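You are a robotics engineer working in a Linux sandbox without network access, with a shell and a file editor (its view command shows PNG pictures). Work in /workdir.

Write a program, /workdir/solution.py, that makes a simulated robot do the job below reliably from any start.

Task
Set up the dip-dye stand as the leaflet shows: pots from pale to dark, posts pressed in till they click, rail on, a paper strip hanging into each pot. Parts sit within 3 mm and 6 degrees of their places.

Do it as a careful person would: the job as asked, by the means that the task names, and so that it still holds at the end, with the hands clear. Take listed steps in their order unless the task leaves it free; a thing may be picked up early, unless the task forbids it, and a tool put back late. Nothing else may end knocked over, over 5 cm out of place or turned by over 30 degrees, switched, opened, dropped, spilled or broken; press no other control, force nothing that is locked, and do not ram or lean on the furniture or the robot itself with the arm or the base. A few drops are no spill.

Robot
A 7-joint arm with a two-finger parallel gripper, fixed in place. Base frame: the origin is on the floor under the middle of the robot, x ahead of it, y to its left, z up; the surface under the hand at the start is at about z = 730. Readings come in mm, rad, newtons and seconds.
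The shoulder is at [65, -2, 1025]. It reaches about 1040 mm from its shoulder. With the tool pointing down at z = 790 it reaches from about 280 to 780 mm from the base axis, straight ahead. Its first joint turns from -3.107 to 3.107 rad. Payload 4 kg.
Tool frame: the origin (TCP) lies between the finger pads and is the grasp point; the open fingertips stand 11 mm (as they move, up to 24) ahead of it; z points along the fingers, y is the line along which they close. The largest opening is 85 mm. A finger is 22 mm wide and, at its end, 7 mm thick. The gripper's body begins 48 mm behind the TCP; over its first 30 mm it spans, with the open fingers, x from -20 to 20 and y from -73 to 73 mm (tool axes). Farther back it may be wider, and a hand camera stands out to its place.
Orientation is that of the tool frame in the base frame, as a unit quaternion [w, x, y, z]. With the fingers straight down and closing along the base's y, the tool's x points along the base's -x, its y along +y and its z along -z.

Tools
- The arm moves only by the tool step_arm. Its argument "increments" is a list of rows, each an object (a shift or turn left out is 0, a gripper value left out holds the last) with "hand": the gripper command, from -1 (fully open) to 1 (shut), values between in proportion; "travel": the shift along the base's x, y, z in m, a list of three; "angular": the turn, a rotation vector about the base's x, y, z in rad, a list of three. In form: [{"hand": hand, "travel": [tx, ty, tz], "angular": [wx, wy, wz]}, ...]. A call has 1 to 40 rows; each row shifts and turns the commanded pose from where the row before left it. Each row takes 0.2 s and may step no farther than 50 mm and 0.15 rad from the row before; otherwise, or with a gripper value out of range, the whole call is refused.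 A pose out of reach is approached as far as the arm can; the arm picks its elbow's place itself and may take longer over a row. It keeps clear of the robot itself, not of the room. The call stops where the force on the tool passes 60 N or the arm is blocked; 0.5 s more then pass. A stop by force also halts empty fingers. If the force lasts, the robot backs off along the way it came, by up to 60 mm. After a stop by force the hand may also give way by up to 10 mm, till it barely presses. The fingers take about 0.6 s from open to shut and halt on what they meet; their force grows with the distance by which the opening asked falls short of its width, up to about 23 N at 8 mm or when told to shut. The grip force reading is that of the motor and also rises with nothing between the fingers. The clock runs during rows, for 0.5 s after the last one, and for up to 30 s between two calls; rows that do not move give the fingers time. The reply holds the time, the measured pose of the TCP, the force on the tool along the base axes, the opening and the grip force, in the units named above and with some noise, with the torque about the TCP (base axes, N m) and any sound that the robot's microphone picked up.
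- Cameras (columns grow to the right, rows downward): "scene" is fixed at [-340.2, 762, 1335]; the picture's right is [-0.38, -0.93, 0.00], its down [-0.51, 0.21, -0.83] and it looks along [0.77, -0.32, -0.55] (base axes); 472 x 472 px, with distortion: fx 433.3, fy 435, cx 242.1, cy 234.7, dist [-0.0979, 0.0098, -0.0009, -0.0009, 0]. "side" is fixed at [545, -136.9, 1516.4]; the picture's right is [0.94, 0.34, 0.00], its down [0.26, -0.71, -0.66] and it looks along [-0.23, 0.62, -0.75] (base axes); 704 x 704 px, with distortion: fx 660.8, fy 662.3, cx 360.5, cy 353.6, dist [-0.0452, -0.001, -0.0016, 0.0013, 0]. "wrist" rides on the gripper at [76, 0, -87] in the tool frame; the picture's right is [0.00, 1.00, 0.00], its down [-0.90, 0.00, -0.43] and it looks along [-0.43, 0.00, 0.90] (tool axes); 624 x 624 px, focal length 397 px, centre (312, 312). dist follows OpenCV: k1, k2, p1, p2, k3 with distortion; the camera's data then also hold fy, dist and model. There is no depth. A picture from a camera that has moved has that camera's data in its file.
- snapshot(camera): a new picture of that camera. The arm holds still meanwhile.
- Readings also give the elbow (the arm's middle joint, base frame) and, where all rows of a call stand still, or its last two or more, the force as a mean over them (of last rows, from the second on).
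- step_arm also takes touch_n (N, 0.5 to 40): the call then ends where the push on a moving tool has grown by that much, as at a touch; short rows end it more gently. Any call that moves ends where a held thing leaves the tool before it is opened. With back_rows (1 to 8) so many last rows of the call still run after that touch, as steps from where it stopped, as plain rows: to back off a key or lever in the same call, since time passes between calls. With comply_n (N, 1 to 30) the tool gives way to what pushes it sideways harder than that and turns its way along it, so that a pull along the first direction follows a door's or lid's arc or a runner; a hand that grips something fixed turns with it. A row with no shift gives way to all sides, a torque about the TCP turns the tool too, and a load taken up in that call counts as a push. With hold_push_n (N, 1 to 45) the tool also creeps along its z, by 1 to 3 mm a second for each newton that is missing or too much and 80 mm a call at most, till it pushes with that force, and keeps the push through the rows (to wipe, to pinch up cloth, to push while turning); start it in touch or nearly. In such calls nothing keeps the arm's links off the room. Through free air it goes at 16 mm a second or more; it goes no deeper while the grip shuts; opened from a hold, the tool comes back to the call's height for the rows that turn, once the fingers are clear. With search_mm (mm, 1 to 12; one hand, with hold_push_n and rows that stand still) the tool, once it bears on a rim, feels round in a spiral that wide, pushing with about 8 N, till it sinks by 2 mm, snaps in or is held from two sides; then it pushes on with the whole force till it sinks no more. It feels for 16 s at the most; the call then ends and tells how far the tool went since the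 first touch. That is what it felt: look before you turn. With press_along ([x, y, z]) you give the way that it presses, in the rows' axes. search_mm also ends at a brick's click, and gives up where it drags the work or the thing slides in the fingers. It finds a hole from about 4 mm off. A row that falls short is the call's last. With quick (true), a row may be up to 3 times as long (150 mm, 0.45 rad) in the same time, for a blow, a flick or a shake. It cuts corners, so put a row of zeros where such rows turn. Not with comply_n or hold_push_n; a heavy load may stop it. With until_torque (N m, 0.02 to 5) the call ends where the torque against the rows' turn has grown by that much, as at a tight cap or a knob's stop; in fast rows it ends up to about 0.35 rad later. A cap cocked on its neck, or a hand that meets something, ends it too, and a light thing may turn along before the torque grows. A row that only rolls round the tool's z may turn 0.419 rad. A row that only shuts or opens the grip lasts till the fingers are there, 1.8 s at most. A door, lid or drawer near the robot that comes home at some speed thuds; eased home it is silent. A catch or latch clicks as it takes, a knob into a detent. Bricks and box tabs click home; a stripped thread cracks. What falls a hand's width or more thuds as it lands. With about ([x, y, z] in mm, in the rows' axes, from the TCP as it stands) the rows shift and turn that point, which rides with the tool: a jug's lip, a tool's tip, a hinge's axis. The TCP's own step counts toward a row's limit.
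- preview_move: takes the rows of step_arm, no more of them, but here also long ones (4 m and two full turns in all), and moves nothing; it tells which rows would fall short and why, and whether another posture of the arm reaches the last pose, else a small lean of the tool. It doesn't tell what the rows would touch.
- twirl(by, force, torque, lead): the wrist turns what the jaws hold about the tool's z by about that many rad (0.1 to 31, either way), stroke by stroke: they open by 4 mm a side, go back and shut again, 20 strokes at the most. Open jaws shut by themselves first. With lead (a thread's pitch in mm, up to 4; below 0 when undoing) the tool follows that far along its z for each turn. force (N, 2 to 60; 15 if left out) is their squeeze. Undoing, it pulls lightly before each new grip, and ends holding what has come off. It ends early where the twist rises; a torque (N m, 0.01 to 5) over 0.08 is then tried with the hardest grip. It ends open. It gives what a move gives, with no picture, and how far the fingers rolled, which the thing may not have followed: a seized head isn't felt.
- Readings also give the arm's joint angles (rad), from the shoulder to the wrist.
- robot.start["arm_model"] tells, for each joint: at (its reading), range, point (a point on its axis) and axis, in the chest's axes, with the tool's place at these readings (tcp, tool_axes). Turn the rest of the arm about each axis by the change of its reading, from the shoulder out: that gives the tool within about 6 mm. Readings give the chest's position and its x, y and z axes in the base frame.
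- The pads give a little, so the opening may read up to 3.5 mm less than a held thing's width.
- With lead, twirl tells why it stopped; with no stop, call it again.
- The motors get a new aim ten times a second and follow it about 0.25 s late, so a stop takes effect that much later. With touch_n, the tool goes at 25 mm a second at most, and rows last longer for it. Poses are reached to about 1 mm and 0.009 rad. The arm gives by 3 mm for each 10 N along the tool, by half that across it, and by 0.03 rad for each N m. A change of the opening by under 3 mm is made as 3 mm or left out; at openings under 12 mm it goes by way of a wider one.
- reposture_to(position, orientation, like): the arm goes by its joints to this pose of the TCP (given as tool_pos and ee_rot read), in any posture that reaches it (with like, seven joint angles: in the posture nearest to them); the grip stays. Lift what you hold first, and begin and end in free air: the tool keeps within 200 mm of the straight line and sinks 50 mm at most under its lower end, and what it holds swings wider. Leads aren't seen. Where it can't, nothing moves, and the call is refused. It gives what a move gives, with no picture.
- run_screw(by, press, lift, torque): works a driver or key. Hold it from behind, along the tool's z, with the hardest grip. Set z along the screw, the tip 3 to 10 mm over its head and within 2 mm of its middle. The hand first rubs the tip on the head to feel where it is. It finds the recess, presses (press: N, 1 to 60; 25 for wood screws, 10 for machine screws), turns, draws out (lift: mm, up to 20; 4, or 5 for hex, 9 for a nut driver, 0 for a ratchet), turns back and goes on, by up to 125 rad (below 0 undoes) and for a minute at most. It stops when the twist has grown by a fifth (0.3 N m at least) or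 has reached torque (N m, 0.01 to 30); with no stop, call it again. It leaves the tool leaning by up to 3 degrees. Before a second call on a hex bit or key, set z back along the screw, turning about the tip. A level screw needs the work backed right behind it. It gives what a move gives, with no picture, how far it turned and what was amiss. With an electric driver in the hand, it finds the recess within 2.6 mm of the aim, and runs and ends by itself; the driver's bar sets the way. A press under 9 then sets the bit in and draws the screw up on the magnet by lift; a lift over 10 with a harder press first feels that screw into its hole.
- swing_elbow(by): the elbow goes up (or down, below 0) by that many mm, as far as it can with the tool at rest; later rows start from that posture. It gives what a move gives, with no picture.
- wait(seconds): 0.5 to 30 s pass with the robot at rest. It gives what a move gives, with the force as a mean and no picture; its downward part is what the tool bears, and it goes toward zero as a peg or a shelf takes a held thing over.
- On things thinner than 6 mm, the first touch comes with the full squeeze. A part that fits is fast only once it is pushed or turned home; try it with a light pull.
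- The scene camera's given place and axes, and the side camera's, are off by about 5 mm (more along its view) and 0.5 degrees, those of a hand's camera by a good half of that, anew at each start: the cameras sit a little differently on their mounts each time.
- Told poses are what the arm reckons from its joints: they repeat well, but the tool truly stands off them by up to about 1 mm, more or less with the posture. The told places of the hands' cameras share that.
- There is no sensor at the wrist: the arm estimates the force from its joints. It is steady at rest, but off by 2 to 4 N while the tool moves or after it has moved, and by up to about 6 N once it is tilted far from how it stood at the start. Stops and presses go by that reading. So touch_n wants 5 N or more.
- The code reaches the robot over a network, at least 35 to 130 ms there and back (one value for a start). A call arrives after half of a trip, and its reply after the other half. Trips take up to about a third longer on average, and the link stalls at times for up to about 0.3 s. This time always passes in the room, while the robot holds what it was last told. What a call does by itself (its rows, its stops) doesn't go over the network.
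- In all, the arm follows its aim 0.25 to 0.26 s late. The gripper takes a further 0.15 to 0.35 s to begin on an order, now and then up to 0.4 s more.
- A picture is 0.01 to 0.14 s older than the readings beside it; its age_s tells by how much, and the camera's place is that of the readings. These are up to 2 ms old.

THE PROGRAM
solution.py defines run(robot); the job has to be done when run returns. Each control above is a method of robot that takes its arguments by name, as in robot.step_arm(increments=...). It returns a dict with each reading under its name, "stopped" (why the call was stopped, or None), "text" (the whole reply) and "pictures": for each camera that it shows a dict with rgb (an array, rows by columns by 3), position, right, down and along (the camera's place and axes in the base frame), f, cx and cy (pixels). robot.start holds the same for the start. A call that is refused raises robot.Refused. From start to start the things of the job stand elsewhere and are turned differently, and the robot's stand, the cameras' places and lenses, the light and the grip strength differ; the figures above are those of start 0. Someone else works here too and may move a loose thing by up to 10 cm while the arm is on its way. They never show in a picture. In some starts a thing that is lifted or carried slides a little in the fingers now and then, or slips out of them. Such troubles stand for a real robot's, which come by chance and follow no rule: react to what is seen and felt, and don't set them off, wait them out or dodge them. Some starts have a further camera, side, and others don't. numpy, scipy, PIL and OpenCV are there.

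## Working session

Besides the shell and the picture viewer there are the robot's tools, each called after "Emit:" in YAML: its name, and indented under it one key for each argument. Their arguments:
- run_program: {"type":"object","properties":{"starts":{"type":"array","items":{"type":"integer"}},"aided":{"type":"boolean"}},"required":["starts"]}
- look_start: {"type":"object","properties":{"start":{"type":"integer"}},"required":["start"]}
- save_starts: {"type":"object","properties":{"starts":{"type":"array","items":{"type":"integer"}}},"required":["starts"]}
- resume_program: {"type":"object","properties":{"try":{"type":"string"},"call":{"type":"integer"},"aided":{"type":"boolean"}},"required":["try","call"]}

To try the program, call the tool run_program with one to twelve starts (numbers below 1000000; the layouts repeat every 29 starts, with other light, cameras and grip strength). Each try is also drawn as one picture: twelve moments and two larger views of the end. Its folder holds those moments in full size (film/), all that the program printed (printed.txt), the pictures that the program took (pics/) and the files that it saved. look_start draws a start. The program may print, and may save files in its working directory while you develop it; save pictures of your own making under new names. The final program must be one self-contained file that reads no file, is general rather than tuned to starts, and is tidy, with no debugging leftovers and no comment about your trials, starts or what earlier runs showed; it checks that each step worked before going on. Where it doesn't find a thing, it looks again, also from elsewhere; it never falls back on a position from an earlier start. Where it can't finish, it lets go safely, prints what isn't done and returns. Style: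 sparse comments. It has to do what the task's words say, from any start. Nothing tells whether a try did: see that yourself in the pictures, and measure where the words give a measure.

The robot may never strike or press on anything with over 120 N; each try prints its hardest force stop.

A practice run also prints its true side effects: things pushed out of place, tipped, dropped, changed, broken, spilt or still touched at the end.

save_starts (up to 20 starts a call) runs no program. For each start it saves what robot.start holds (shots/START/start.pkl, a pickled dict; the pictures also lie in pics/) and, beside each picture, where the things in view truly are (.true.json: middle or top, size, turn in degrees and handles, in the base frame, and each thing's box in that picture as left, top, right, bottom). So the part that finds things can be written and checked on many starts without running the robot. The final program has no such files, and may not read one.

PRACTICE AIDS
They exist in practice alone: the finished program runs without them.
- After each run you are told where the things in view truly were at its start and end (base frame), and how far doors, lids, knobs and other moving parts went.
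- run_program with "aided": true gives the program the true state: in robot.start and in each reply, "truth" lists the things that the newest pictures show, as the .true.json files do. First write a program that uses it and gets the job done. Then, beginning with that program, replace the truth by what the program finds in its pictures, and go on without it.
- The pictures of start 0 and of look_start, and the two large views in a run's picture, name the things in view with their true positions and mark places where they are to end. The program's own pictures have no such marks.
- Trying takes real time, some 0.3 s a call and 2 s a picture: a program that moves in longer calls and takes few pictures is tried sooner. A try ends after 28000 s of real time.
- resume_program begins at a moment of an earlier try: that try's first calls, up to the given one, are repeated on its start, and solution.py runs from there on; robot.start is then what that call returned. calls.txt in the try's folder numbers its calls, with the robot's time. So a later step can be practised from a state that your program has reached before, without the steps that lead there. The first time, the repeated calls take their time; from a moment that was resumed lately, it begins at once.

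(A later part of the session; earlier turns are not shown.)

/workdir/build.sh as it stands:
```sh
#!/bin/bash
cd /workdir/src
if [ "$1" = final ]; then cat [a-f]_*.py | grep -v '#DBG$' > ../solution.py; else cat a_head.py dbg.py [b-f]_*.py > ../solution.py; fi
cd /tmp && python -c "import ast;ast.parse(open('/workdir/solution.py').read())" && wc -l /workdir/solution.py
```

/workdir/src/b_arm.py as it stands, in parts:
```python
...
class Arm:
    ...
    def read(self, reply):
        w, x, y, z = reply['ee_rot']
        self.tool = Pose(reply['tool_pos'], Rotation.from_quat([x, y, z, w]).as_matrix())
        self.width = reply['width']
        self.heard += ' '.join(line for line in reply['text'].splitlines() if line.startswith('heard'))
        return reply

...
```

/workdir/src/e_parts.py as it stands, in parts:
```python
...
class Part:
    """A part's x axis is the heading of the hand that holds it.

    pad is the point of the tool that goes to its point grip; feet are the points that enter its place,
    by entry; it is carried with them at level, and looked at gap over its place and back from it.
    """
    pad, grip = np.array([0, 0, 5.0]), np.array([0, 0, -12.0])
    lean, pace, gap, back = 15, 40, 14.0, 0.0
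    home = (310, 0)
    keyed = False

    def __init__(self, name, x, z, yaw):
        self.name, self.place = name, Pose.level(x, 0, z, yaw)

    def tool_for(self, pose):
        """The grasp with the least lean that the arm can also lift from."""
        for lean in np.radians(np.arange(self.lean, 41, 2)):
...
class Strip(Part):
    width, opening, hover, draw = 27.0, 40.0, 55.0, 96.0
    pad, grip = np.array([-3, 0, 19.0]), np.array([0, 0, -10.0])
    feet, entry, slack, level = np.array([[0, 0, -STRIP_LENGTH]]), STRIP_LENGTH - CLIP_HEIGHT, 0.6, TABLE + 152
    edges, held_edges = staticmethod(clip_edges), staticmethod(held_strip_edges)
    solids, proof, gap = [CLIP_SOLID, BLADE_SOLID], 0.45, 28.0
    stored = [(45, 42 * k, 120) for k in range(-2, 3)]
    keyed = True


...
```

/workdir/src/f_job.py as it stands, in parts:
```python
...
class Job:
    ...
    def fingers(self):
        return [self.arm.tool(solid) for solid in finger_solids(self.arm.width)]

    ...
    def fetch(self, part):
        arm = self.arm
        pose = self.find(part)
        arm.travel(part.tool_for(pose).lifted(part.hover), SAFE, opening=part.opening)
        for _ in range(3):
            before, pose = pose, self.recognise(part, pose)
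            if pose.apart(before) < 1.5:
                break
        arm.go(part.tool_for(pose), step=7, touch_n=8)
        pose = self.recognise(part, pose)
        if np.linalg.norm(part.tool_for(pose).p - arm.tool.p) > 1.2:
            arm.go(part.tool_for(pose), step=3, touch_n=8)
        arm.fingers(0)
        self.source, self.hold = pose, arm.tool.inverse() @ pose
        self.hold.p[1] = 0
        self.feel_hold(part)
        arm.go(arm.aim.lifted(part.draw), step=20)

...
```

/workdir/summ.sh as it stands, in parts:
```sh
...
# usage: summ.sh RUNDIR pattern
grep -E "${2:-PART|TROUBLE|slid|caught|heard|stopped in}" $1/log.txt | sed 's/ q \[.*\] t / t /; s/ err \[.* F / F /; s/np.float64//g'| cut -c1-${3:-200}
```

```bash
cd /workdir && awk '/PART strip 1 0/,/PART strip 2 0/' runs/014_start9/log.txt | sed 's/ q \[.*\] t / t /; s/np.float64//g' | cut -c1-260 | head -60
```

```text
PART strip 1 0
  send 22 {} 85 to [ 588.4  213.6 1046.3] err [-0.1 -1.1  0.4] [ 0.11 -0.55  0.31] F [-0.7, -1.2, 0.9] w 84.8 t 244.8 
  PIC 47 look_at
   holder 0.66 [605.8 186.5 730. ] yaw -48.33 tilt 0.01 seen 0.94 sup 0.86
   in holder [(0.91), (0.81), (0.85), (1.0), (1.0)]
  send 5 {} 40.0 to [571.2  96.3 914.1] err [ 0.4 -0.8  0.2] [ 0.54 -0.29  0.38] F [-0.8, -1.4, 0.9] w 40.3 t 247.8 
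  PIC 48 recognise
   recognise [572.6  97.7 849.1] yaw 41.35 tilt 0.02 seen 1.00 sup 0.96 [-0.1  0.1 -0.9] TRUE paper [572.0, 98.0, 796.0] yaw -48.0 tilt 0
  send 11 {'touch_n': 8} None to [571.1  96.3 858.2] err [ 0.   0.1 -0.3] [-0.51  0.09 -0.21] F [-0.8, -0.8, 2.2] w 40.3 t 251.0 
  PIC 49 recognise
   recognise [572.2  97.8 848.8] yaw 41.84 tilt 0.03 seen 1.00 sup 0.87 [-0.3  0.2 -0.3] TRUE paper [572.0, 98.0, 796.0] yaw -48.0 tilt 0
  fingers 0 w 23.5 41.0 F [-1.0, -0.8, 2.7] [571.   96.3 858.4] heard: crack
  send 7 {} None to [571.1  96.3 954.2] err [ 0.   0.2 -0.1] [-0.51  0.09 -0.21] F [-0.4, -0.5, -0.2] w 22.1 t 254.2 
  send 18 {} None to [278.6 490.1 999.6] err [ 0.  -0.9 -0.5] [-0.35 -0.05 -0.24] F [0.2, 0.3, 0.6] w 22.1 t 258.4 
  PIC 50 deliver
   NEWPLACE paper strip [279.0, 490.0, 937.0] -41.0 1 was [698.0, 209.0, 796.0]
TROUBLE it is not in the fingers
  fingers 40.0 w 39.9 0.1 F [0.1, 0.4, 0.4] [278.3 489.2 999.1] 
  send 1 {} None to [278.6 490.1 999.6] err [-0.3 -0.9 -0.5] [-0.36 -0.07 -0.09] F [-0.1, 0.4, 0.4] w 39.9 t 260.7 heard: thud
PART strip 1 1
  send 2 {} 85 to [264.  472.7 984.6] err [-0.1 -0.3 -0.5] [-0.41  0.11 -0.37] F [-1.2, -0.5, 1.5] w 84.8 t 262.2 
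  PIC 51 look_at
   NEWPLACE paper strip [335.0, 663.0, 740.0] 106.0 88 was [279.0, 490.0, 937.0]
   base [366.3 419.2 756.2] yaw -40.20 tilt 0.00 seen 0.42 sup 0.96 TRUE dip [365.0, 419.0, 743.0] yaw -40.0 tilt 0
   rail [366.1 419.9 853.8] yaw -40.07 tilt 0.00 seen 0.65 sup 0.90 TRUE slotted [365.0, 420.0, 847.0] yaw -40.0 tilt 0
   sits [277.  491.1 873.8] yaw 49.71 tilt 0.00 seen 1.00 sup 0.35 [-2.87  2.04  0.02] [-0.22  0.  ] TRUE paper [335.0, 663.0, 740.0] yaw 106.0 tilt 88
  send 12 {} 85 to [ 589.2  213.5 1046.4] err [ 0.4 -0.5 -0. ] [-0.25  0.48 -0.05] F [-1.0, -0.6, 0.1] w 84.8 t 265.3 
  PIC 52 look_at
   holder 0.67 [605.8 186.4 729.9] yaw -48.35 tilt 0.02 seen 0.94 sup 0.84
   in holder [(0.33), (0.85), (0.96), (1.0), (1.0)]
  send 5 {} 40.0 to [602.8 124.  914.1] err [-0.4 -0.6 -0.8] [-0.4  -0.02  0.05] F [-0.9, -0.2, 1.0] w 39.9 t 268.4 
  PIC 53 recognise
   recognise [603.7 125.3 847.9] yaw 41.33 tilt 0.00 seen 1.00 sup 0.81 [-0.6 -0.  -2. ] TRUE paper [604.0, 125.0, 796.0] yaw -48.0 tilt 0
  send 11 {'touch_n': 8} None to [602.2 124.  857. ] err [-0.2 -0.5 -0.4] [-0.44 -0.01 -0.41] F [-0.3, -0.3, 1.3] w 39.9 t 271.6 
  PIC 54 recognise
   recognise [603.3 125.4 847.8] yaw 41.69 tilt 0.03 seen 1.00 sup 0.85 [-0.4  0.2 -0. ] TRUE paper [604.0, 125.0, 796.0] yaw -48.0 tilt 0
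  fingers 0 w 24.8 41.5 F [-0.4, -0.4, 1.6] [602.  123.5 856.7] 
  send 7 {} None to [602.2 124.  953. ] err [-0.7 -0.7  0.3] [-0.3  -0.08 -0.4 ] F [-0.1, -0.9, 0.3] w 24.4 t 274.9 
  send 18 {} None to [279.2 489.8 998.9] err [ 0.6 -0.1 -0.9] [-0.52 -0.01 -0.29] F [-0.4, -2.2, 1.0] w 24.4 t 279.1 
  PIC 55 deliver
   held [280.4 490.7 990. ] yaw 49.47 tilt 0.43 seen 1.00 sup 0.84 [-1.06  0.3   0.9 ] [ 0.19 -0.79 -0.05] TRUE paper [281.0, 491.0, 938.0] yaw -42.0 tilt 1
   base [366.4 419.5 756.3] yaw -40.21 tilt 0.00 seen 0.33 sup 1.00 TRUE dip [365.0, 419.0, 743.0] yaw -40.0 tilt 0
   rail [366.1 420.3 854.1] yaw -40.11 tilt 0.00 seen 0.72 sup 0.74 TRUE slotted [365.0, 420.0, 847.0] yaw -40.0 tilt 0
   miss 1.56 above -0.1
  send 2 {} None to [279.9 491.5 977.1] err [-0.6 -0.9 -0.1] [-0.2  -0.2   0.04] F [-0.5, -0.5, 1.2] w 24.4 t 280.2 
   steer 1.29
  send 1 {} None to [280.2 492.1 974.1] err [-0.3 -0.3 -0.9] [-0.36 -0.21  0.06] F [-0.5, 0.0, 0.9] w 24.4 t 281.0 
   steer 0.29
  send 29 {'touch_n': 7} None to [280.2 492.1 877. ] err [ 0.4 -0.2  2.9] [-0.21 -0.27  0.07] F [-1.1, -2.3, 6.3] w 24.4 t 287.4 
   short -2.2 miss 1.07
  fingers 40.0 w 39.9 0.0 F [-0.9, -1.2, 0.9] [280.5 491.7 879.9] 
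  send 3 {} None to [280.2 492.1 932. ] err [-0.4 -0.2  0.2] [-0.48 -0.13 -0.3 ] F [0.0, -0.6, 0.4] w 39.9 t 290.1 
  PIC 56 install
   NEWPLACE paper strip [282.0, 493.0, 819.0] -41.0 0 was [335.0, 663.0, 740.0]
   base [366.6 420.  756. ] yaw -40.20 tilt 0.00 seen 0.13 sup 1.00 TRUE dip [365.0, 419.0, 743.0] yaw -40.0 tilt 0
   rail [366.7 420.6 853.3] yaw -40.19 tilt 0.01 seen 0.45 sup 0.99 TRUE slotted [366.0, 420.0, 847.0] yaw -40.0 tilt 0
   sits [281.7 494.5 873.3] yaw 49.43 tilt 0.07 seen 1.00 sup 0.87 [ 1.59  0.62 -0.05] [-0.38  0.07] TRUE paper [282.0, 493.0, 819.0] yaw -41.0 tilt 0
PART strip 2 0
```

```bash
cd /workdir && for d in runs/013_start* runs/014_start*; do echo $d; awk '/PART strip 1 0/,0' $d/log.txt | grep -A1 'fingers 0' | sed 's/ q \[.*\] t / t /; s/np.float64//g; s/err.*F \[/F [/' | grep -v '^--' | paste - - | sed 's/send 7 {} None//' | cut -c1-200; done
```

```text
runs/013_start3
  fingers 0 w 26.5 28.1 F [-0.6, 0.5, 0.1] [466.6 205.7 858.1] 	   to [467.1 204.9 954.9] F [-0.9, 0.5, 0.8] w 26.5 t 262.1 
  fingers 0 w 27.6 27.7 F [-0.1, 0.8, -0.7] [496.  235.6 856.5] 	   to [496.  234.3 953. ] F [-0.6, 0.7, -0.9] w 27.6 t 289.4 
  fingers 0 w 26.5 27.8 F [-1.0, 0.9, 0.7] [524.6 263.6 857.1] 	   to [524.7 264.4 952.7] F [0.0, 0.0, -0.1] w 26.5 t 314.1 
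  fingers 0 w 27.2 27.7 F [0.4, -0.9, 0.6] [554.2 293.8 857.1] 	   to [555.2 293.9 953.4] F [0.0, 1.0, -0.7] w 27.2 t 338.6 
  fingers 0 w 27.2 27.8 F [0.1, 0.6, 0.9] [585.2 323.  858.3] 	   to [585.2 323.8 954.1] F [-0.5, 0.5, 0.9] w 27.2 t 361.5 
runs/013_start4
  fingers 0 w 27.2 27.0 F [-0.2, 0.1, 1.3] [536.6 134.7 858.9] 	   to [537.  133.8 954.9] F [-0.6, -1.0, 1.2] w 27.2 t 268.0 
  fingers 0 w 27.2 26.9 F [0.2, 0.2, 0.9] [566.4 163.2 857.4] 	   to [566.4 163.  953.6] F [-0.2, 0.4, 0.7] w 27.2 t 294.9 
  fingers 0 w 27.2 27.2 F [0.0, -0.9, 1.9] [596.2 192.7 858.3] 	   to [596.  193.  954.3] F [-0.8, -0.1, 0.4] w 27.2 t 322.4 
  fingers 0 w 27.2 26.9 F [0.4, -1.1, 1.0] [626.  223.4 858.6] 	   to [626.  222.4 954. ] F [-0.6, 0.5, 0.5] w 27.2 t 346.2 
  fingers 0 w 27.2 26.6 F [0.0, -0.1, 0.6] [656.1 252.6 859.8] 	   to [655.8 252.3 955.5] F [-0.7, 0.0, 0.4] w 27.2 t 371.6 
runs/013_start5
  fingers 0 w 27.2 30.7 F [-0.3, -0.5, 1.5] [501.2 240.7 859.5] 	   to [500.9 240.5 955. ] F [0.6, 0.0, -0.4] w 27.2 t 260.5 
  fingers 0 w 27.2 30.7 F [-1.3, 2.2, -0.8] [529.8 269.2 857.6] 	   to [530.2 270.  953.7] F [0.0, -0.7, -1.5] w 27.2 t 286.4 
  fingers 0 w 27.2 30.4 F [-0.1, -0.4, 0.0] [559.3 299.6 857.5] 	   to [559.7 299.8 953.5] F [0.5, -1.9, -2.0] w 26.9 t 313.4 
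  fingers 0 w 25.9 30.2 F [-1.0, 1.2, 0.1] [590.  329.  858.7] 	   to [590.  329.4 954.4] F [0.1, -0.3, 1.0] w 25.6 t 339.3 
  fingers 0 w 26.9 31.3 F [-0.2, 0.2, 0.0] [618.9 358.9 859.5] 	   to [619.6 359.3 954.4] F [0.6, 0.7, -0.6] w 26.9 t 370.9 
runs/013_start6
  fingers 0 w 26.4 27.9 F [0.5, -0.7, 1.6] [533.1 128.4 859.1] 	   to [533.  128.3 955.2] F [-0.3, 0.8, -0.8] w 26.4 t 266.6 
  fingers 0 w 27.2 27.6 F [-0.5, 0.1, 0.1] [564.6 155.2 857.8] 	   to [564.4 154.9 953.3] F [0.1, -1.3, -1.7] w 27.2 t 295.0 
  fingers 0 w 27.2 27.6 F [-0.1, 1.1, 1.1] [596.1 181.5 857.8] 	   to [596.8 182.1 953.6] F [-1.3, 0.4, -0.2] w 27.2 t 321.3 
  fingers 0 w 26.4 27.8 F [-0.1, -0.1, 0.5] [630.  208.3 859. ] 	   to [629.4 209.  954.8] F [-0.9, 0.8, -1.7] w 26.4 t 346.7 
  fingers 0 w 27.2 27.7 F [-1.2, 1.2, 2.0] [661.1 236.9 858. ] 	   to [661.4 236.6 954.2] F [0.8, 1.4, -1.0] w 27.2 t 374.4 
runs/014_start10
  fingers 0 w 27.2 28.3 F [0.0, 0.5, -0.1] [409.1 179.9 859.2] 	   to [409.4 178.9 955.3] F [-0.3, -0.4, -0.6] w 27.2 t 288.4 
  fingers 0 w 27.2 28.8 F [-0.5, 0.5, 0.1] [446.5 200.2 858.1] 	   to [444.8 200.2 954. ] F [0.1, 0.7, -1.4] w 27.2 t 316.8 
  fingers 0 w 26.5 28.3 F [0.2, 1.1, -0.7] [481.6 222.  858.8] 	   to [481.4 221.5 955.1] F [-0.5, 1.1, -0.8] w 26.5 t 342.6 
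  fingers 0 w 27.2 29.0 F [-1.3, -0.5, 0.3] [517.1 241.7 859.5] 	   to [517.6 242.8 954.8] F [-0.1, -0.1, -0.9] w 27.2 t 369.2 
  fingers 0 w 25.9 28.5 F [-0.2, 0.3, 0.3] [553.9 263.7 858.2] 	   to [553.9 263.3 954.4] F [-0.9, -0.3, -0.9] w 0.0 t 392.8 stopped in row 7: the held thing left the tool; the commanded pose is now t
  fingers 0 w 25.9 28.8 F [-1.3, 0.0, -0.8] [555.2 263.6 859.4] 	   to [554.7 264.2 955.3] F [-0.4, 0.5, -0.3] w 25.9 t 410.1 
runs/014_start11
  fingers 0 w 27.2 33.1 F [1.3, 0.8, 2.0] [607.6 133.8 859.4] 	   to [608.7 134.5 955.6] F [1.4, 0.2, -0.8] w 27.2 t 271.9 
  fingers 0 w 26.0 33.0 F [0.8, -0.4, 0.8] [638.2 163.4 857.2] 	   to [638.  163.6 953.6] F [0.6, -0.9, -1.2] w 26.0 t 298.7 
  fingers 0 w 27.2 32.7 F [0.1, -0.6, 2.0] [667.1 192.8 857.9] 	   to [667.5 193.4 954. ] F [-0.6, 0.5, 0.4] w 27.2 t 325.2 
  fingers 0 w 25.2 32.4 F [-0.3, -0.5, 1.7] [697.3 223.3 859.2] 	   to [697.6 223.8 955.1] F [0.6, 0.1, -0.4] w 25.2 t 351.7 
  fingers 0 w 27.2 32.7 F [0.2, -0.2, 2.7] [726.7 253.  859.5] 	   to [727.5 253.3 955.2] F [1.1, -0.8, -1.6] w 27.2 t 379.3 
runs/014_start12
  fingers 0 w 24.8 44.6 F [-0.2, 0.8, 1.7] [593.7 138.2 859. ] 	   to [593.3 137.3 955.5] F [0.2, 0.0, -1.0] w 24.5 t 274.2 heard: crack
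  fingers 0 w 24.5 44.2 F [-0.5, 1.4, 2.4] [624.  165.  857.2] 	   to [623.8 164.2 953.5] F [-0.9, 0.6, -0.1] w 23.5 t 300.4 heard: crack
  fingers 0 w 24.5 44.2 F [-0.7, 0.3, 1.2] [656.1 191.5 857.8] 	   to [655.5 191.7 953.8] F [-0.8, 1.2, 0.0] w 24.0 t 327.1 heard: crack
  fingers 0 w 24.8 44.5 F [-0.5, 0.5, 1.7] [687.4 219.4 859.5] 	   to [687.9 219.4 955. ] F [-1.6, 1.3, -0.6] w 24.5 t 352.5 
  fingers 0 w 24.0 44.6 F [-0.5, 0.9, 1.4] [719.  247.  859.4] heard: crack	   to [719.9 246.7 955.2] F [-0.3, 0.8, 1.1] w 23.2 t 383.5 
runs/014_start13
  fingers 0 w 26.8 28.1 F [0.9, 0.8, 0.9] [527.7 203.3 858.9] 	   to [527.3 203.3 955.3] F [1.5, 1.5, -1.3] w 26.8 t 303.1 
  fingers 0 w 27.2 27.9 F [2.0, 0.9, -1.1] [558.2 230.9 857.6] 	   to [559.1 230.1 953.9] F [1.8, 0.0, -3.4] w 27.2 t 329.7 
  fingers 0 w 27.2 27.4 F [1.9, 1.8, 0.6] [591.6 257.3 857.7] 	   to [590.7 257.2 953.6] F [1.0, -1.6, -1.2] w 27.2 t 355.0 
  fingers 0 w 27.2 28.0 F [1.7, -0.3, -0.9] [623.9 284.9 858.9] 	   to [623.3 284.8 954.8] F [2.3, 1.7, -1.6] w 27.2 t 379.8 
  fingers 0 w 27.2 27.7 F [1.2, -0.7, 0.7] [655.  311.9 857.6] 	   to [655.3 311.6 953.9] F [1.7, 1.5, -1.5] w 27.2 t 402.9 
runs/014_start14
runs/014_start15
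  fingers 0 w 26.4 32.4 F [0.1, 1.7, 0.6] [415.2 165.4 859.8] 	   to [415.2 165.2 954.9] F [0.3, 2.5, -0.3] w 26.0 t 259.4 
  fingers 0 w 26.4 33.0 F [-0.7, 3.0, 1.0] [448.1 190.2 856.9] 	   to [447.9 190.6 952.5] F [-1.8, 1.3, -1.7] w 26.4 t 285.0 
  fingers 0 w 27.2 32.3 F [1.1, 2.3, -0.5] [481.7 217.1 858. ] 	   to [480.8 216.8 953.8] F [0.4, 1.9, -1.4] w 27.2 t 311.1 
  fingers 0 w 26.0 32.9 F [0.3, 3.1, -0.2] [514.8 243.3 859.3] 	   to [514.8 243.4 955.5] F [0.4, 3.3, -1.8] w 25.6 t 336.4 
  fingers 0 w 26.0 32.7 F [0.9, 1.7, 0.3] [548.1 269.9 859.1] 	   to [547.8 269.4 955.1] F [0.4, 2.2, -1.0] w 26.0 t 362.4 
runs/014_start16
  fingers 0 w 26.5 33.5 F [0.5, -0.5, 0.6] [546.8 129.5 859. ] 	   to [546.2 129.1 954.6] F [-0.2, 0.0, -0.5] w 26.0 t 281.0 
  fingers 0 w 25.2 33.5 F [0.3, -0.5, -0.1] [577.3 158.4 857. ] 	   to [576.6 157.4 953.2] F [-0.6, -0.3, -0.8] w 24.8 t 306.2 
  fingers 0 w 26.0 33.9 F [-2.0, -0.6, 0.2] [607.6 186.2 858.2] 	   to [607.5 186.4 953.9] F [-0.6, -0.4, -0.8] w 26.0 t 333.4 
  fingers 0 w 26.7 34.4 F [-0.2, -1.6, 0.6] [638.5 215.3 859.1] 	   to [638.9 215.4 955. ] F [-0.2, -0.8, -0.6] w 26.7 t 359.9 
  fingers 0 w 26.0 33.5 F [0.8, -0.5, -0.2] [669.9 242.7 859.1] 	   to [669.4 243.7 955.1] F [0.6, -0.9, -1.3] w 25.6 t 385.6 
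runs/014_start17
  fingers 0 w 26.3 29.7 F [-1.3, 2.1, 4.6] [607.7 133.7 859.3] 	   to [607.3 133.7 954.8] F [-0.7, 0.7, -0.5] w 26.3 t 282.7 
  fingers 0 w 27.4 30.0 F [-0.2, 1.0, 0.6] [637.4 163.2 858.3] 	   to [637.1 163.1 954.8] F [-0.4, -1.0, 0.1] w 27.4 t 310.8 
  fingers 0 w 27.4 29.5 F [1.8, 0.5, 2.4] [666.8 192.2 857.4] 	   to [666.3 192.7 953.1] F [0.1, 0.5, -0.5] w 27.4 t 337.3 
  fingers 0 w 27.4 30.2 F [-0.4, -0.1, 1.9] [696.9 222.8 858.3] 	   to [696.8 222.5 954.9] F [-1.2, 0.7, 0.1] w 27.4 t 362.7 
  fingers 0 w 27.4 29.6 F [-0.5, 1.4, 0.4] [726.  251.7 859.3] 	   to [726.4 252.2 955.3] F [-0.9, -0.7, -0.2] w 27.4 t 387.3 
runs/014_start18
  fingers 0 w 25.9 29.3 F [0.8, -1.2, 1.4] [582.6 162.  859.1] 	   to [582.7 162.1 954.9] F [-0.4, -1.5, 0.5] w 25.7 t 279.5 
  fingers 0 w 26.9 29.7 F [1.5, -2.3, 1.6] [612.2 190.4 857.5] 	   to [612.6 190.7 952.8] F [-0.3, -1.0, 0.5] w 26.4 t 305.1 
  fingers 0 w 27.1 30.2 F [0.4, -0.6, 0.2] [643.8 218.7 858.6] 	   to [643.6 219.4 954.5] F [1.6, -1.2, 1.1] w 27.1 t 332.1 
  fingers 0 w 27.1 29.6 F [0.1, -1.6, 0.1] [674.3 247.7 859.1] 	   to [674.4 248.1 954.8] F [1.8, -0.9, -0.8] w 27.1 t 356.4 
  fingers 0 w 27.1 29.8 F [0.2, -0.8, 0.1] [705.  276.3 859.4] 	   to [705.  276.7 954.7] F [-0.2, -1.4, 0.2] w 27.1 t 380.0 
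runs/014_start7
  fingers 0 w 27.4 24.0 F [1.2, -0.6, 0.5] [640.1  96.5 858.5] 	   to [640.4  96.8 955. ] F [-0.2, -0.2, -1.5] w 27.4 t 273.8 
  fingers 0 w 27.4 23.7 F [-0.2, -0.1, -0.5] [671.5 124.5 857.6] 	   to [671.2 125.2 953.4] F [-1.2, -0.3, -0.7] w 27.4 t 302.1 
  fingers 0 w 27.8 23.8 F [1.0, -0.9, 0.1] [702.7 152.8 857.3] 	   to [702.2 153.4 953.5] F [0.0, -0.8, -2.4] w 27.8 t 328.4 
  fingers 0 w 27.8 23.8 F [-0.7, 0.1, 2.2] [733.3 182.2 857.8] 	   to [733.6 182.1 953.7] F [-0.4, 0.0, -2.2] w 27.8 t 353.4 
  fingers 0 w 27.4 24.1 F [-0.2, 1.0, 0.9] [763.5 210.1 858.4] 	   to [763.5 210.5 954.6] F [0.6, 1.8, -1.4] w 27.4 t 377.5 
runs/014_start8
  fingers 0 w 26.9 28.0 F [-0.4, -0.6, -0.2] [524.  130.5 859.4] 	   to [524.2 130.2 955.7] F [0.0, -0.9, -2.5] w 26.5 t 268.2 
  fingers 0 w 27.2 27.4 F [-0.5, -1.4, -1.0] [557.5 154.4 857.9] 	   to [557.9 154.7 953.6] F [-0.6, -0.9, -1.5] w 27.2 t 294.8 
  fingers 0 w 26.5 27.6 F [-0.1, -1.4, -0.2] [592.3 179.  856.9] 	   to [591.6 179.5 953.3] F [0.2, -0.8, -1.4] w 26.5 t 320.2 
  fingers 0 w 26.5 27.7 F [0.1, -0.7, 0.8] [625.1 204.5 858. ] 	   to [625.9 204.3 954.1] F [-0.5, -0.1, -1.5] w 26.5 t 345.4 
  fingers 0 w 27.2 27.6 F [-1.3, -0.9, -0.3] [659.5 229.8 858.4] 	   to [659.6 229.4 954.4] F [-0.4, -0.2, -1.9] w 27.2 t 369.6 
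runs/014_start9
  fingers 0 w 23.5 41.0 F [-1.0, -0.8, 2.7] [571.   96.3 858.4] heard: crack	   to [571.1  96.3 954.2] F [-0.4, -0.5, -0.2] w 22.1 t 254.2 
  fingers 0 w 24.8 41.5 F [-0.4, -0.4, 1.6] [602.  123.5 856.7] 	   to [602.2 124.  953. ] F [-0.1, -0.9, 0.3] w 24.4 t 274.9 
  fingers 0 w 25.6 42.2 F [-0.9, -1.1, 0.6] [632.8 151.2 856.9] 	   to [633.2 151.8 953.3] F [-1.2, -0.1, 0.0] w 25.2 t 301.3 
  fingers 0 w 25.2 41.3 F [-0.2, -1.0, 1.2] [664.5 179.5 857.4] 	   to [665.2 180.  954. ] F [-1.8, -0.8, 0.1] w 24.8 t 327.5 
  fingers 0 w 25.2 41.5 F [-0.3, -1.5, -0.1] [696.4 208.6 858.8] 	   to [696.8 208.3 954.9] F [-0.4, 0.1, -1.2] w 24.4 t 353.7 
```

```bash
cd /workdir && awk '/PART strip 5 0/,0' runs/014_start10/log.txt | sed 's/ q \[.*\] t / t /; s/np.float64//g' | cut -c1-330 | head -50; echo; awk '/PART the post at the dark end 0/,0' runs/014_start14/log.txt | sed 's/ q \[.*\] t / t /; s/np.float64//g' | cut -c1-330 | head -40
```

```text
PART strip 5 0
  send 10 {} 40.0 to [554.6 262.4 914. ] err [ 1.  -1.  -0.3] [ 0.08  0.4  -0.15] F [-1.1, 1.0, 0.1] w 40.3 t 386.1 
  PIC 71 recognise
   recognise [555.6 264.3 849.3] yaw 29.68 tilt 0.00 seen 1.00 sup 0.83 [-0.7  1.  -0.6] TRUE paper [556.0, 264.0, 796.0] yaw -60.0 tilt 0
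  send 11 {'touch_n': 8} None to [553.9 263.3 858.4] err [0.1 0.4 0. ] [-0.01  0.25  0.14] F [-0.2, 0.4, 0.1] w 40.3 t 389.3 
  PIC 72 recognise
   recognise [555.8 264.3 849.5] yaw 29.44 tilt 0.02 seen 1.00 sup 0.85 [ 0.1 -0.   0.3] TRUE paper [556.0, 264.0, 796.0] yaw -60.0 tilt 0
  fingers 0 w 25.9 28.5 F [-0.2, 0.3, 0.3] [553.9 263.7 858.2] 
  send 7 {} None to [553.9 263.3 954.4] err [-0.2  0.1  0. ] [-0.01  0.25  0.14] F [-0.9, -0.3, -0.9] w 0.0 t 392.8 stopped in row 7: the held thing left the tool; the commanded pose is now the measured one
TROUBLE the arm was stopped on its way
  fingers 40.0 w 40.0 0.0 F [-0.9, -0.3, -0.7] [553.7 263.4 954.1] 
  send 1 {} None to [553.7 263.4 954.4] err [ 0.   0.  -0.3] [-0.  0.  0.] F [-0.9, -0.4, -0.7] w 40.0 t 394.9 
PART strip 5 1
  send 8 {} 85 to [293.7 378.9 984.5] err [-0.4 -0.   0.2] [-0.08 -0.33 -0.17] F [-1.7, 0.4, 0.5] w 85.1 t 397.1 
  PIC 73 look_at
   base [215.  462.4 756.2] yaw -34.24 tilt 0.00 seen 0.42 sup 0.94 TRUE dip [215.0, 462.0, 743.0] yaw -34.0 tilt 0
   rail [214.3 463.  854. ] yaw -34.33 tilt 0.00 seen 0.42 sup 0.76 TRUE slotted [214.0, 463.0, 847.0] yaw -34.0 tilt 0
   sits [308.6 402.6 874. ] yaw 55.50 tilt 0.00 seen 1.00 sup 0.33 [ 3.25 -0.   -0.05] [-0.18  0.  ] TRUE paper [260.0, 431.0, 819.0] yaw -35.0 tilt 0
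  send 6 {} 85 to [ 459.1  279.5 1046.4] err [-0.2 -0.7 -0. ] [-0.06 -0.02  0.08] F [0.0, 0.9, -1.5] w 85.1 t 399.3 
  PIC 74 look_at
   holder 0.73 [460.9 261.1 730.1] yaw -60.41 tilt 0.01 seen 1.00 sup 0.85
   in holder [(0.23), (0.34), (0.4), (0.13), (0.85)]
  send 5 {} 40.0 to [555.2 262.1 914.3] err [ 0.1 -0.1 -0.7] [0.25 0.01 0.27] F [-0.6, 0.5, -0.1] w 40.9 t 402.3 
  PIC 75 recognise
   recognise [556.5 263.3 848.2] yaw 26.78 tilt 0.01 seen 1.00 sup 0.74 [-0.4  0.2 -1.9] TRUE paper [557.0, 264.0, 796.0] yaw -63.0 tilt 0
  send 11 {'touch_n': 8} None to [554.7 262.4 857.4] err [ 0.9 -0.2 -0.3] [ 0.24 -0.05 -0.17] F [-1.4, 0.0, -0.8] w 40.9 t 405.5 
  PIC 76 recognise
   recognise [556.6 265.1 850.1] yaw 25.96 tilt 0.01 seen 1.00 sup 0.72 [0.  1.8 1.9] TRUE paper [557.0, 264.0, 796.0] yaw -63.0 tilt 0
  send 3 {'touch_n': 8} None to [554.7 264.2 859.3] err [ 0.4 -0.6  0.2] [ 0.3  -0.03  0.18] F [-1.3, 0.0, -0.8] w 40.9 t 406.9 
  fingers 0 w 25.9 28.8 F [-1.3, 0.0, -0.8] [555.2 263.6 859.4] 
  send 7 {} None to [554.7 264.2 955.3] err [ 1.  -0.3  0.1] [ 0.3  -0.03  0.18] F [-0.4, 0.5, -0.3] w 25.9 t 410.1 
  send 12 {} None to [306.6 397.8 999.3] err [ 39.  -21.3   0.4] [ 0.06 -0.36 -4.78] F [-0.3, 0.5, 0.1] w 0.0 t 412.6 heard: thud | stopped in row 11: the held thing left the tool; the commanded pose is now the measured one
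TROUBLE the arm was stopped on its way
  fingers 40.0 w 40.0 0.0 F [-0.7, 0.6, 0.0] [345.4 376.7 999.6] 
  send 1 {} None to [345.6 376.5 999.7] err [-0.2  0.2 -0.1] [-0.15  0.05 -0.01] F [-0.7, 0.6, 0.0] w 40.0 t 414.6 
PART strip 5 2
  send 2 {} 85 to [293.8 379.1 984.7] err [-0.2 -0.2  0.2] [-0.    0.24 -0.14] F [-0.4, 0.2, 0.1] w 85.1 t 416.1 
  PIC 77 look_at
   NEWPLACE paper strip [352.0, 322.0, 737.0] -44.0 85 was [260.0, 431.0, 819.0]
   base [215.1 462.4 756.2] yaw -34.25 tilt 0.00 seen 0.42 sup 0.91 TRUE dip [215.0, 462.0, 743.0] yaw -34.0 tilt 0
   rail [214.6 462.7 854.1] yaw -34.35 tilt 0.00 seen 0.43 sup 0.74 TRUE slotted [214.0, 463.0, 847.0] yaw -34.0 tilt 0
   sits [307.1 399.5 874.1] yaw 55.65 tilt 0.00 seen 1.00 sup 0.00 [0. 0. 0.] [0. 0.] TRUE paper [260.0, 431.0, 819.0] yaw -35.0 tilt 0
  send 6 {} 85 to [ 459.1  279.4 1046.4] err [-0.7  0.6 -0.4] [0.04 0.12 0.02] F [-0.7, 0.7, -0.5] w 85.1 t 418.9 
  PIC 78 look_at
   holder 0.74 [460.9 261.2 730.2] yaw -60.39 tilt 0.01 seen 1.00 sup 0.85
   in holder [(0.25), (0.42), (0.43), (0.13), (0.32)]
  send 9 {} 85 to [ 243.7  498.  1046.4] err [ 0.6  0.  -0.7] [-0.19  0.1  -0.16] F [0.0, 0.7, 0.0] w 85.1 t 423.3 
  PIC 79 look_at
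   holder 0.31 [353.  688.6 730. ] yaw -140.25 tilt 0.00 seen 0.97 sup 0.27
   holder 0.28 [190.1 338.2 730. ] yaw 44.99 tilt 0.00 seen 1.00 sup 0.22

PART the post at the dark end 0
  send 13 {} 34.0 to [557.6 274.  907. ] err [ 0.4  0.1 -0.8] [ 0.14  0.09 -0.13] F [-0.1, -1.1, -0.9] w 34.3 t 185.1 
  PIC 38 recognise
   recognise [558.8 274.9 837.7] yaw 41.01 tilt 0.14 seen 1.00 sup 0.87 [ 0.2 -0.  -1.5] TRUE rail [560.0, 275.0, 799.0] yaw -49.0 tilt 0
  send 15 {'touch_n': 8} None to [557.8 274.  830.5] err [-0.7  0.4 -0.6] [ 0.13  0.08 -0.02] F [1.0, 0.3, -1.2] w 34.3 t 189.1 
  PIC 39 recognise
   recognise [558.8 274.5 838.1] yaw 41.01 tilt 0.14 seen 1.00 sup 0.90 [ 0.  -0.3  0.4] TRUE rail [560.0, 275.0, 799.0] yaw -49.0 tilt 0
  send 1 {'touch_n': 8} None to [557.9 273.7 830.9] err [-0.5  0.7 -0.5] [ 0.13  0.08 -0.02] F [1.3, 0.3, -1.2] w 34.3 t 190.1 
  fingers 0 w 18.0 32.1 F [1.4, 0.2, -1.3] [557.4 274.3 830.4] 
  send 2 {} None to [557.9 273.7 855.9] err [-0.9  0.4 -0.1] [ 0.18 -0.02 -0.14] F [0.5, -0.7, -0.7] w 18.0 t 192.6 
  send 8 {} None to [470.1 307.1 958.3] err [-0.1  0.5 -0.3] [0.12 0.11 0.08] F [0.2, 0.0, -0.3] w 0.0 t 195.0 stopped in row 8: the held thing left the tool; the commanded pose is now the measured one
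TROUBLE the arm was stopped on its way
  fingers 34.0 w 34.1 0.2 F [0.2, 0.1, -0.4] [470.  307.6 957.9] 
  send 1 {} None to [470.  307.6 958. ] err [ 0.   0.  -0.1] [ 0. -0.  0.] F [0.2, 0.1, -0.4] w 34.1 t 197.1 
PART the post at the dark end 1
  send 2 {} 85 to [465.7 301.2 952.6] err [ 0.2 -0.1  0.2] [-0.22 -0.15  0.01] F [-1.3, -0.1, -0.4] w 85.2 t 198.5 
  PIC 40 look_at
   NEWPLACE rail post [469.0, 308.0, 814.0] -46.0 1 was [222.0, 516.0, 802.0]
   base [349.9 417.6 756.1] yaw -36.92 tilt 0.00 seen 0.38 sup 0.93 TRUE dip [351.0, 418.0, 743.0] yaw -37.0 tilt 0
   sits [479.1 317.6 842.1] yaw 53.08 tilt 0.33 seen 1.00 sup 0.26 [-2.41 -1.33 -0.01] [-0.    0.33] TRUE rail [469.0, 308.0, 814.0] yaw -46.0 tilt 1
  send 5 {} 85 to [ 584.1  225.5 1046.4] err [-0.6 -0.5 -0.3] [-0.1   0.21 -0.02] F [-0.5, 0.2, -0.9] w 85.2 t 200.3 
  PIC 41 look_at
   holder 0.81 [564.1 215.8 730. ] yaw -48.93 tilt 0.01 seen 1.00 sup 0.84
   in holder [(0.2), (0.05)]
  send 9 {} 85 to [ 377.4  453.4 1046.4] err [-0.8 -0.4  0.1] [-0.04 -0.08 -0.32] F [-0.1, 1.1, 1.1] w 85.2 t 203.8 
  PIC 42 look_at
   holder 0.44 [526.5 485.9 729.8] yaw -150.30 tilt 0.01 seen 1.00 sup 0.32
   holder 0.42 [546.3 451.2 729.9] yaw -150.30 tilt 0.01 seen 1.00 sup 0.28
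   holder 0.42 [342. 460. 730.] yaw 42.57 tilt 0.00 seen 0.98 sup 0.32
  send 9 {} 85 to [  93.3  594.9 1046.4] err [-0.4 -0.3  0.2] [-0.06  0.19  0.1 ] F [0.6, -0.9, 0.2] w 85.2 t 207.5 
  PIC 43 look_at
   holder 0.35 [127.4 674.3 729.7] yaw -44.49 tilt 0.01 seen 1.00 sup 0.29
   holder 0.31 [254.8 514.4 730.2] yaw 53.00 tilt 0.01 seen 0.65 sup 0.28
   holder 0.3 [271.5 501.8 730.1] yaw 53.00 tilt 0.01 seen 0.58 sup 0.27
  send 17 {} 85 to [ 592.   219.7 1046.4] err [-0.2  0.3 -0.1] [-0.04  0.13  0.  ] F [-1.1, -1.2, 0.2] w 85.2 t 212.5 
  PIC 44 look_at
   holder 0.81 [563.7 215.8 730.2] yaw -48.93 tilt 0.01 seen 1.00 sup 0.85
   in holder [(0.23), (0.06)]
  send 15 {} 85 to [ 293.2  667.6 1046.4] err [-1.3  0.  -0.3] [ 0.07 -0.13 -0.17] F [-1.6, 0.6, -0.1] w 85.2 t 217.2 
  PIC 45 look_at
```

View /workdir/runs/014_start14/film.png

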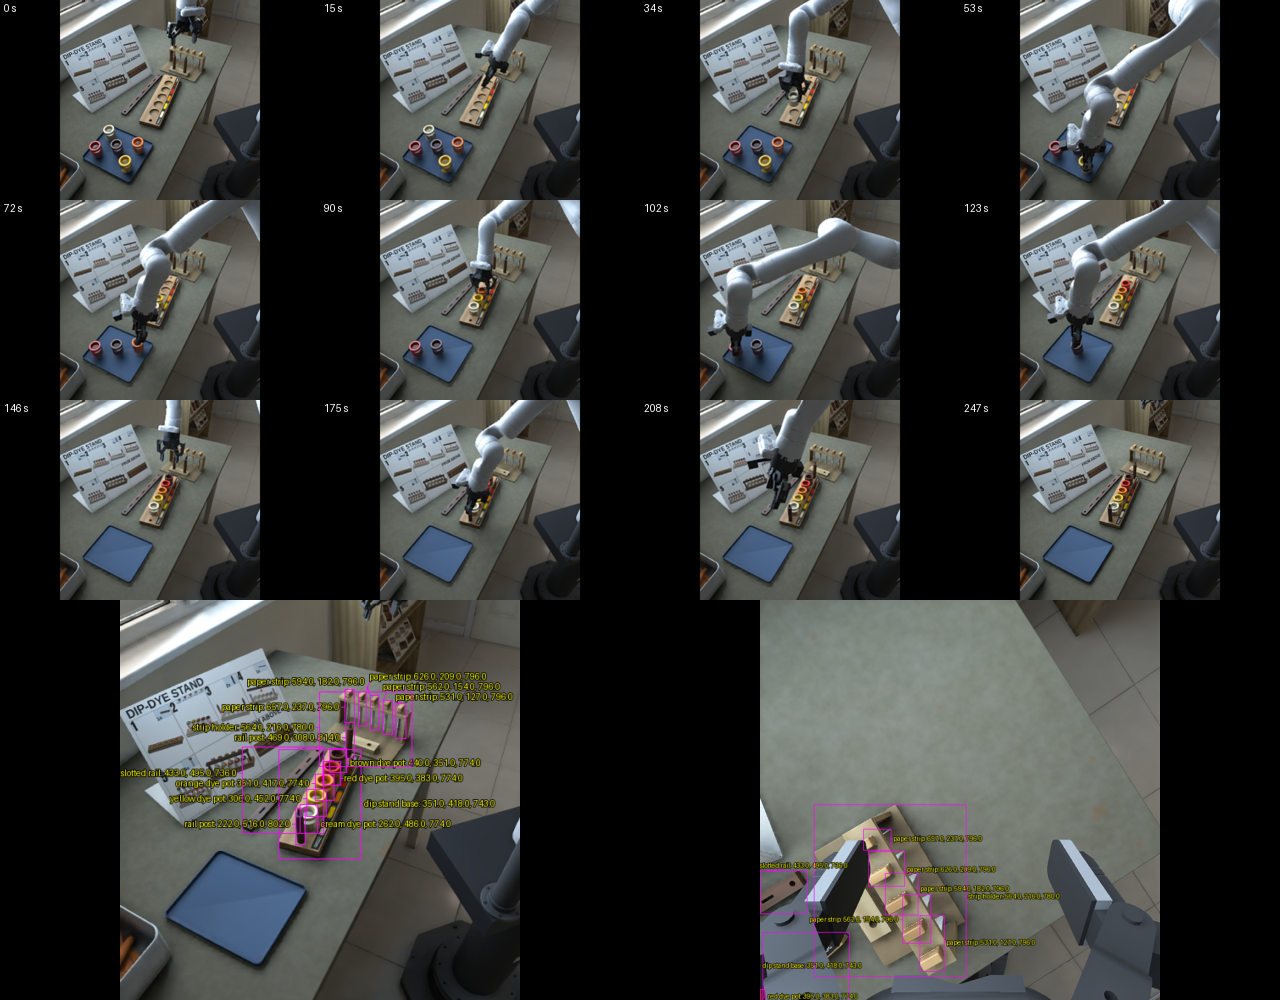

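```bash
cd /workdir && grep -n -E "^ *1(5[0-9]|6[0-9]|7[0-9]) " runs/014_start12/calls.txt | cut -c1-160; head -5 runs/014_start12/calls.txt | cut -c1-200
```

```text
150:150 250.3 s step_arm
151:151 251.1 s step_arm
152:152 251.9 s step_arm
153:153 256.1 s step_arm
154:154 257.6 s step_arm
155:155 258.8 s step_arm
156:156 258.9 s snapshot
157:157 263.9 s step_arm
158:158 263.9 s snapshot
159:159 267.0 s step_arm
160:160 267.1 s snapshot
161:161 270.1 s step_arm
162:162 270.2 s snapshot
163:163 271.1 s step_arm
164:164 272.3 s step_arm
165:165 274.2 s step_arm
166:166 278.4 s step_arm
167:167 278.5 s snapshot
168:168 280.4 s step_arm
169:169 281.1 s step_arm
170:170 287.5 s step_arm
171:171 288.7 s step_arm
172:172 289.8 s step_arm
173:173 289.9 s snapshot
174:174 293.2 s step_arm
175:175 293.2 s snapshot
176:176 296.4 s step_arm
177:177 296.4 s snapshot
178:178 297.3 s step_arm
179:179 298.5 s step_arm
1 0.1 s snapshot
2 7.1 s step_arm
3 7.2 s snapshot
4 12.1 s step_arm
5 12.1 s snapshot
```

```bash
cd /workdir && cat > solution.py <<'E'
def run(robot):
    for o in (27, 26, 25, 24, 23, 22, 21, 20):
        r = robot.step_arm(increments=[{'hand': 1 - o / 42.5}])
        a = (r['width'], r['finger_force'])
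        r2 = robot.wait(seconds=1.0)
        print(o, a, r2['width'], r2['finger_force'], [l for l in (r['text'] + '\n' + r2['text']).splitlines() if l.startswith('heard')])
        robot.step_arm(increments=[{'hand': 1 - 40 / 42.5}])
E
```

```text
(no output)
```

Emit:
resume_program:
  try: "014_start12"
  call: 163

```text
start 12: the program ran to its end; ended at 302 s after 24 calls; force stops 0; side effects: none; picture: runs/015_start12/film.png
truly, at the start (base frame, mm): dip stand base middle [403.0, 435.0, 743.0], turned -52.0 degrees; cream dye pot middle [285.0, 697.0, 762.0], turned -49.0 degrees; yellow dye pot middle [121.0, 672.0, 762.0], turned -49.0 degrees; orange dye pot middle [180.0, 605.0, 762.0], turned -49.0 degrees; red dye pot middle [226.0, 765.0, 762.0], turned -49.0 degrees; brown dye pot middle [203.0, 685.0, 762.0], turned -49.0 degrees; slotted rail middle [480.0, 512.0, 736.0], turned -44.0 degrees; paper strip middle [594.0, 137.0, 796.0], turned -49.0 degrees; paper strip middle [626.0, 165.0, 796.0], turned -49.0 degrees; paper strip middle [658.0, 192.0, 796.0], turned -49.0 degrees; paper strip middle [690.0, 220.0, 796.0], turned -49.0 degrees; paper strip middle [721.0, 247.0, 796.0], turned -49.0 degrees; rail post middle [571.0, 240.0, 799.0], turned -49.0 degrees; rail post middle [624.0, 286.0, 799.0], turned -49.0 degrees; strip holder middle [628.0, 226.0, 780.0], turned -49.0 degrees
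truly, at the end (base frame, mm): dip stand base middle [403.0, 435.0, 743.0], turned -53.0 degrees; cream dye pot middle [336.0, 523.0, 774.0], turned 6.0 degrees; yellow dye pot middle [369.0, 479.0, 774.0], turned 3.0 degrees; orange dye pot middle [404.0, 435.0, 774.0], turned -1.0 degrees; red dye pot middle [438.0, 390.0, 774.0], turned 0.0 degrees; brown dye pot middle [472.0, 345.0, 774.0], turned 0.0 degrees; slotted rail middle [403.0, 435.0, 847.0], turned -53.0 degrees; paper strip middle [593.0, 139.0, 796.0], turned -50.0 degrees; paper strip middle [626.0, 165.0, 796.0], turned -49.0 degrees; paper strip middle [658.0, 192.0, 796.0], turned -49.0 degrees; paper strip middle [690.0, 220.0, 796.0], turned -49.0 degrees; paper strip middle [721.0, 247.0, 796.0], turned -49.0 degrees; rail post middle [305.0, 563.0, 802.0], turned -53.0 degrees; rail post middle [502.0, 306.0, 802.0], turned -53.0 degrees; strip holder middle [628.0, 226.0, 780.0], turned -49.0 degrees
27 (28.0, 1.8) 28.0 1.9 []
26 (27.5, 6.5) 27.5 6.9 []
25 (27.5, 7.9) 27.5 7.7 []
24 (27.5, 12.9) 27.5 13.0 []
23 (27.5, 17.1) 27.5 17.1 []
22 (27.2, 22.1) 27.2 21.5 []
21 (27.2, 26.3) 27.2 26.3 []
20 (27.2, 30.3) 27.2 30.9 []
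```

```bash
cd /workdir && python - <<'E'
import re
p='src/e_parts.py'; s=open(p).read()
s=s.replace("    lean, pace, gap, back = 15, 40, 14.0, 0.0\n","    lean, pace, gap, back, squeeze = 15, 40, 14.0, 0.0, 0.0\n")
s=s.replace("    width, opening, hover, draw = 27.0, 40.0, 55.0, 96.0\n","    width, opening, squeeze, hover, draw = 27.5, 40.0, 21.5, 55.0, 96.0\n")
open(p,'w').write(s)
p='src/f_job.py'; s=open(p).read()
s=s.replace("arm.fingers(0)\n","arm.fingers(part.squeeze)\n")
open(p,'w').write(s)
E
./build.sh
```

```text
925 /workdir/solution.py
```

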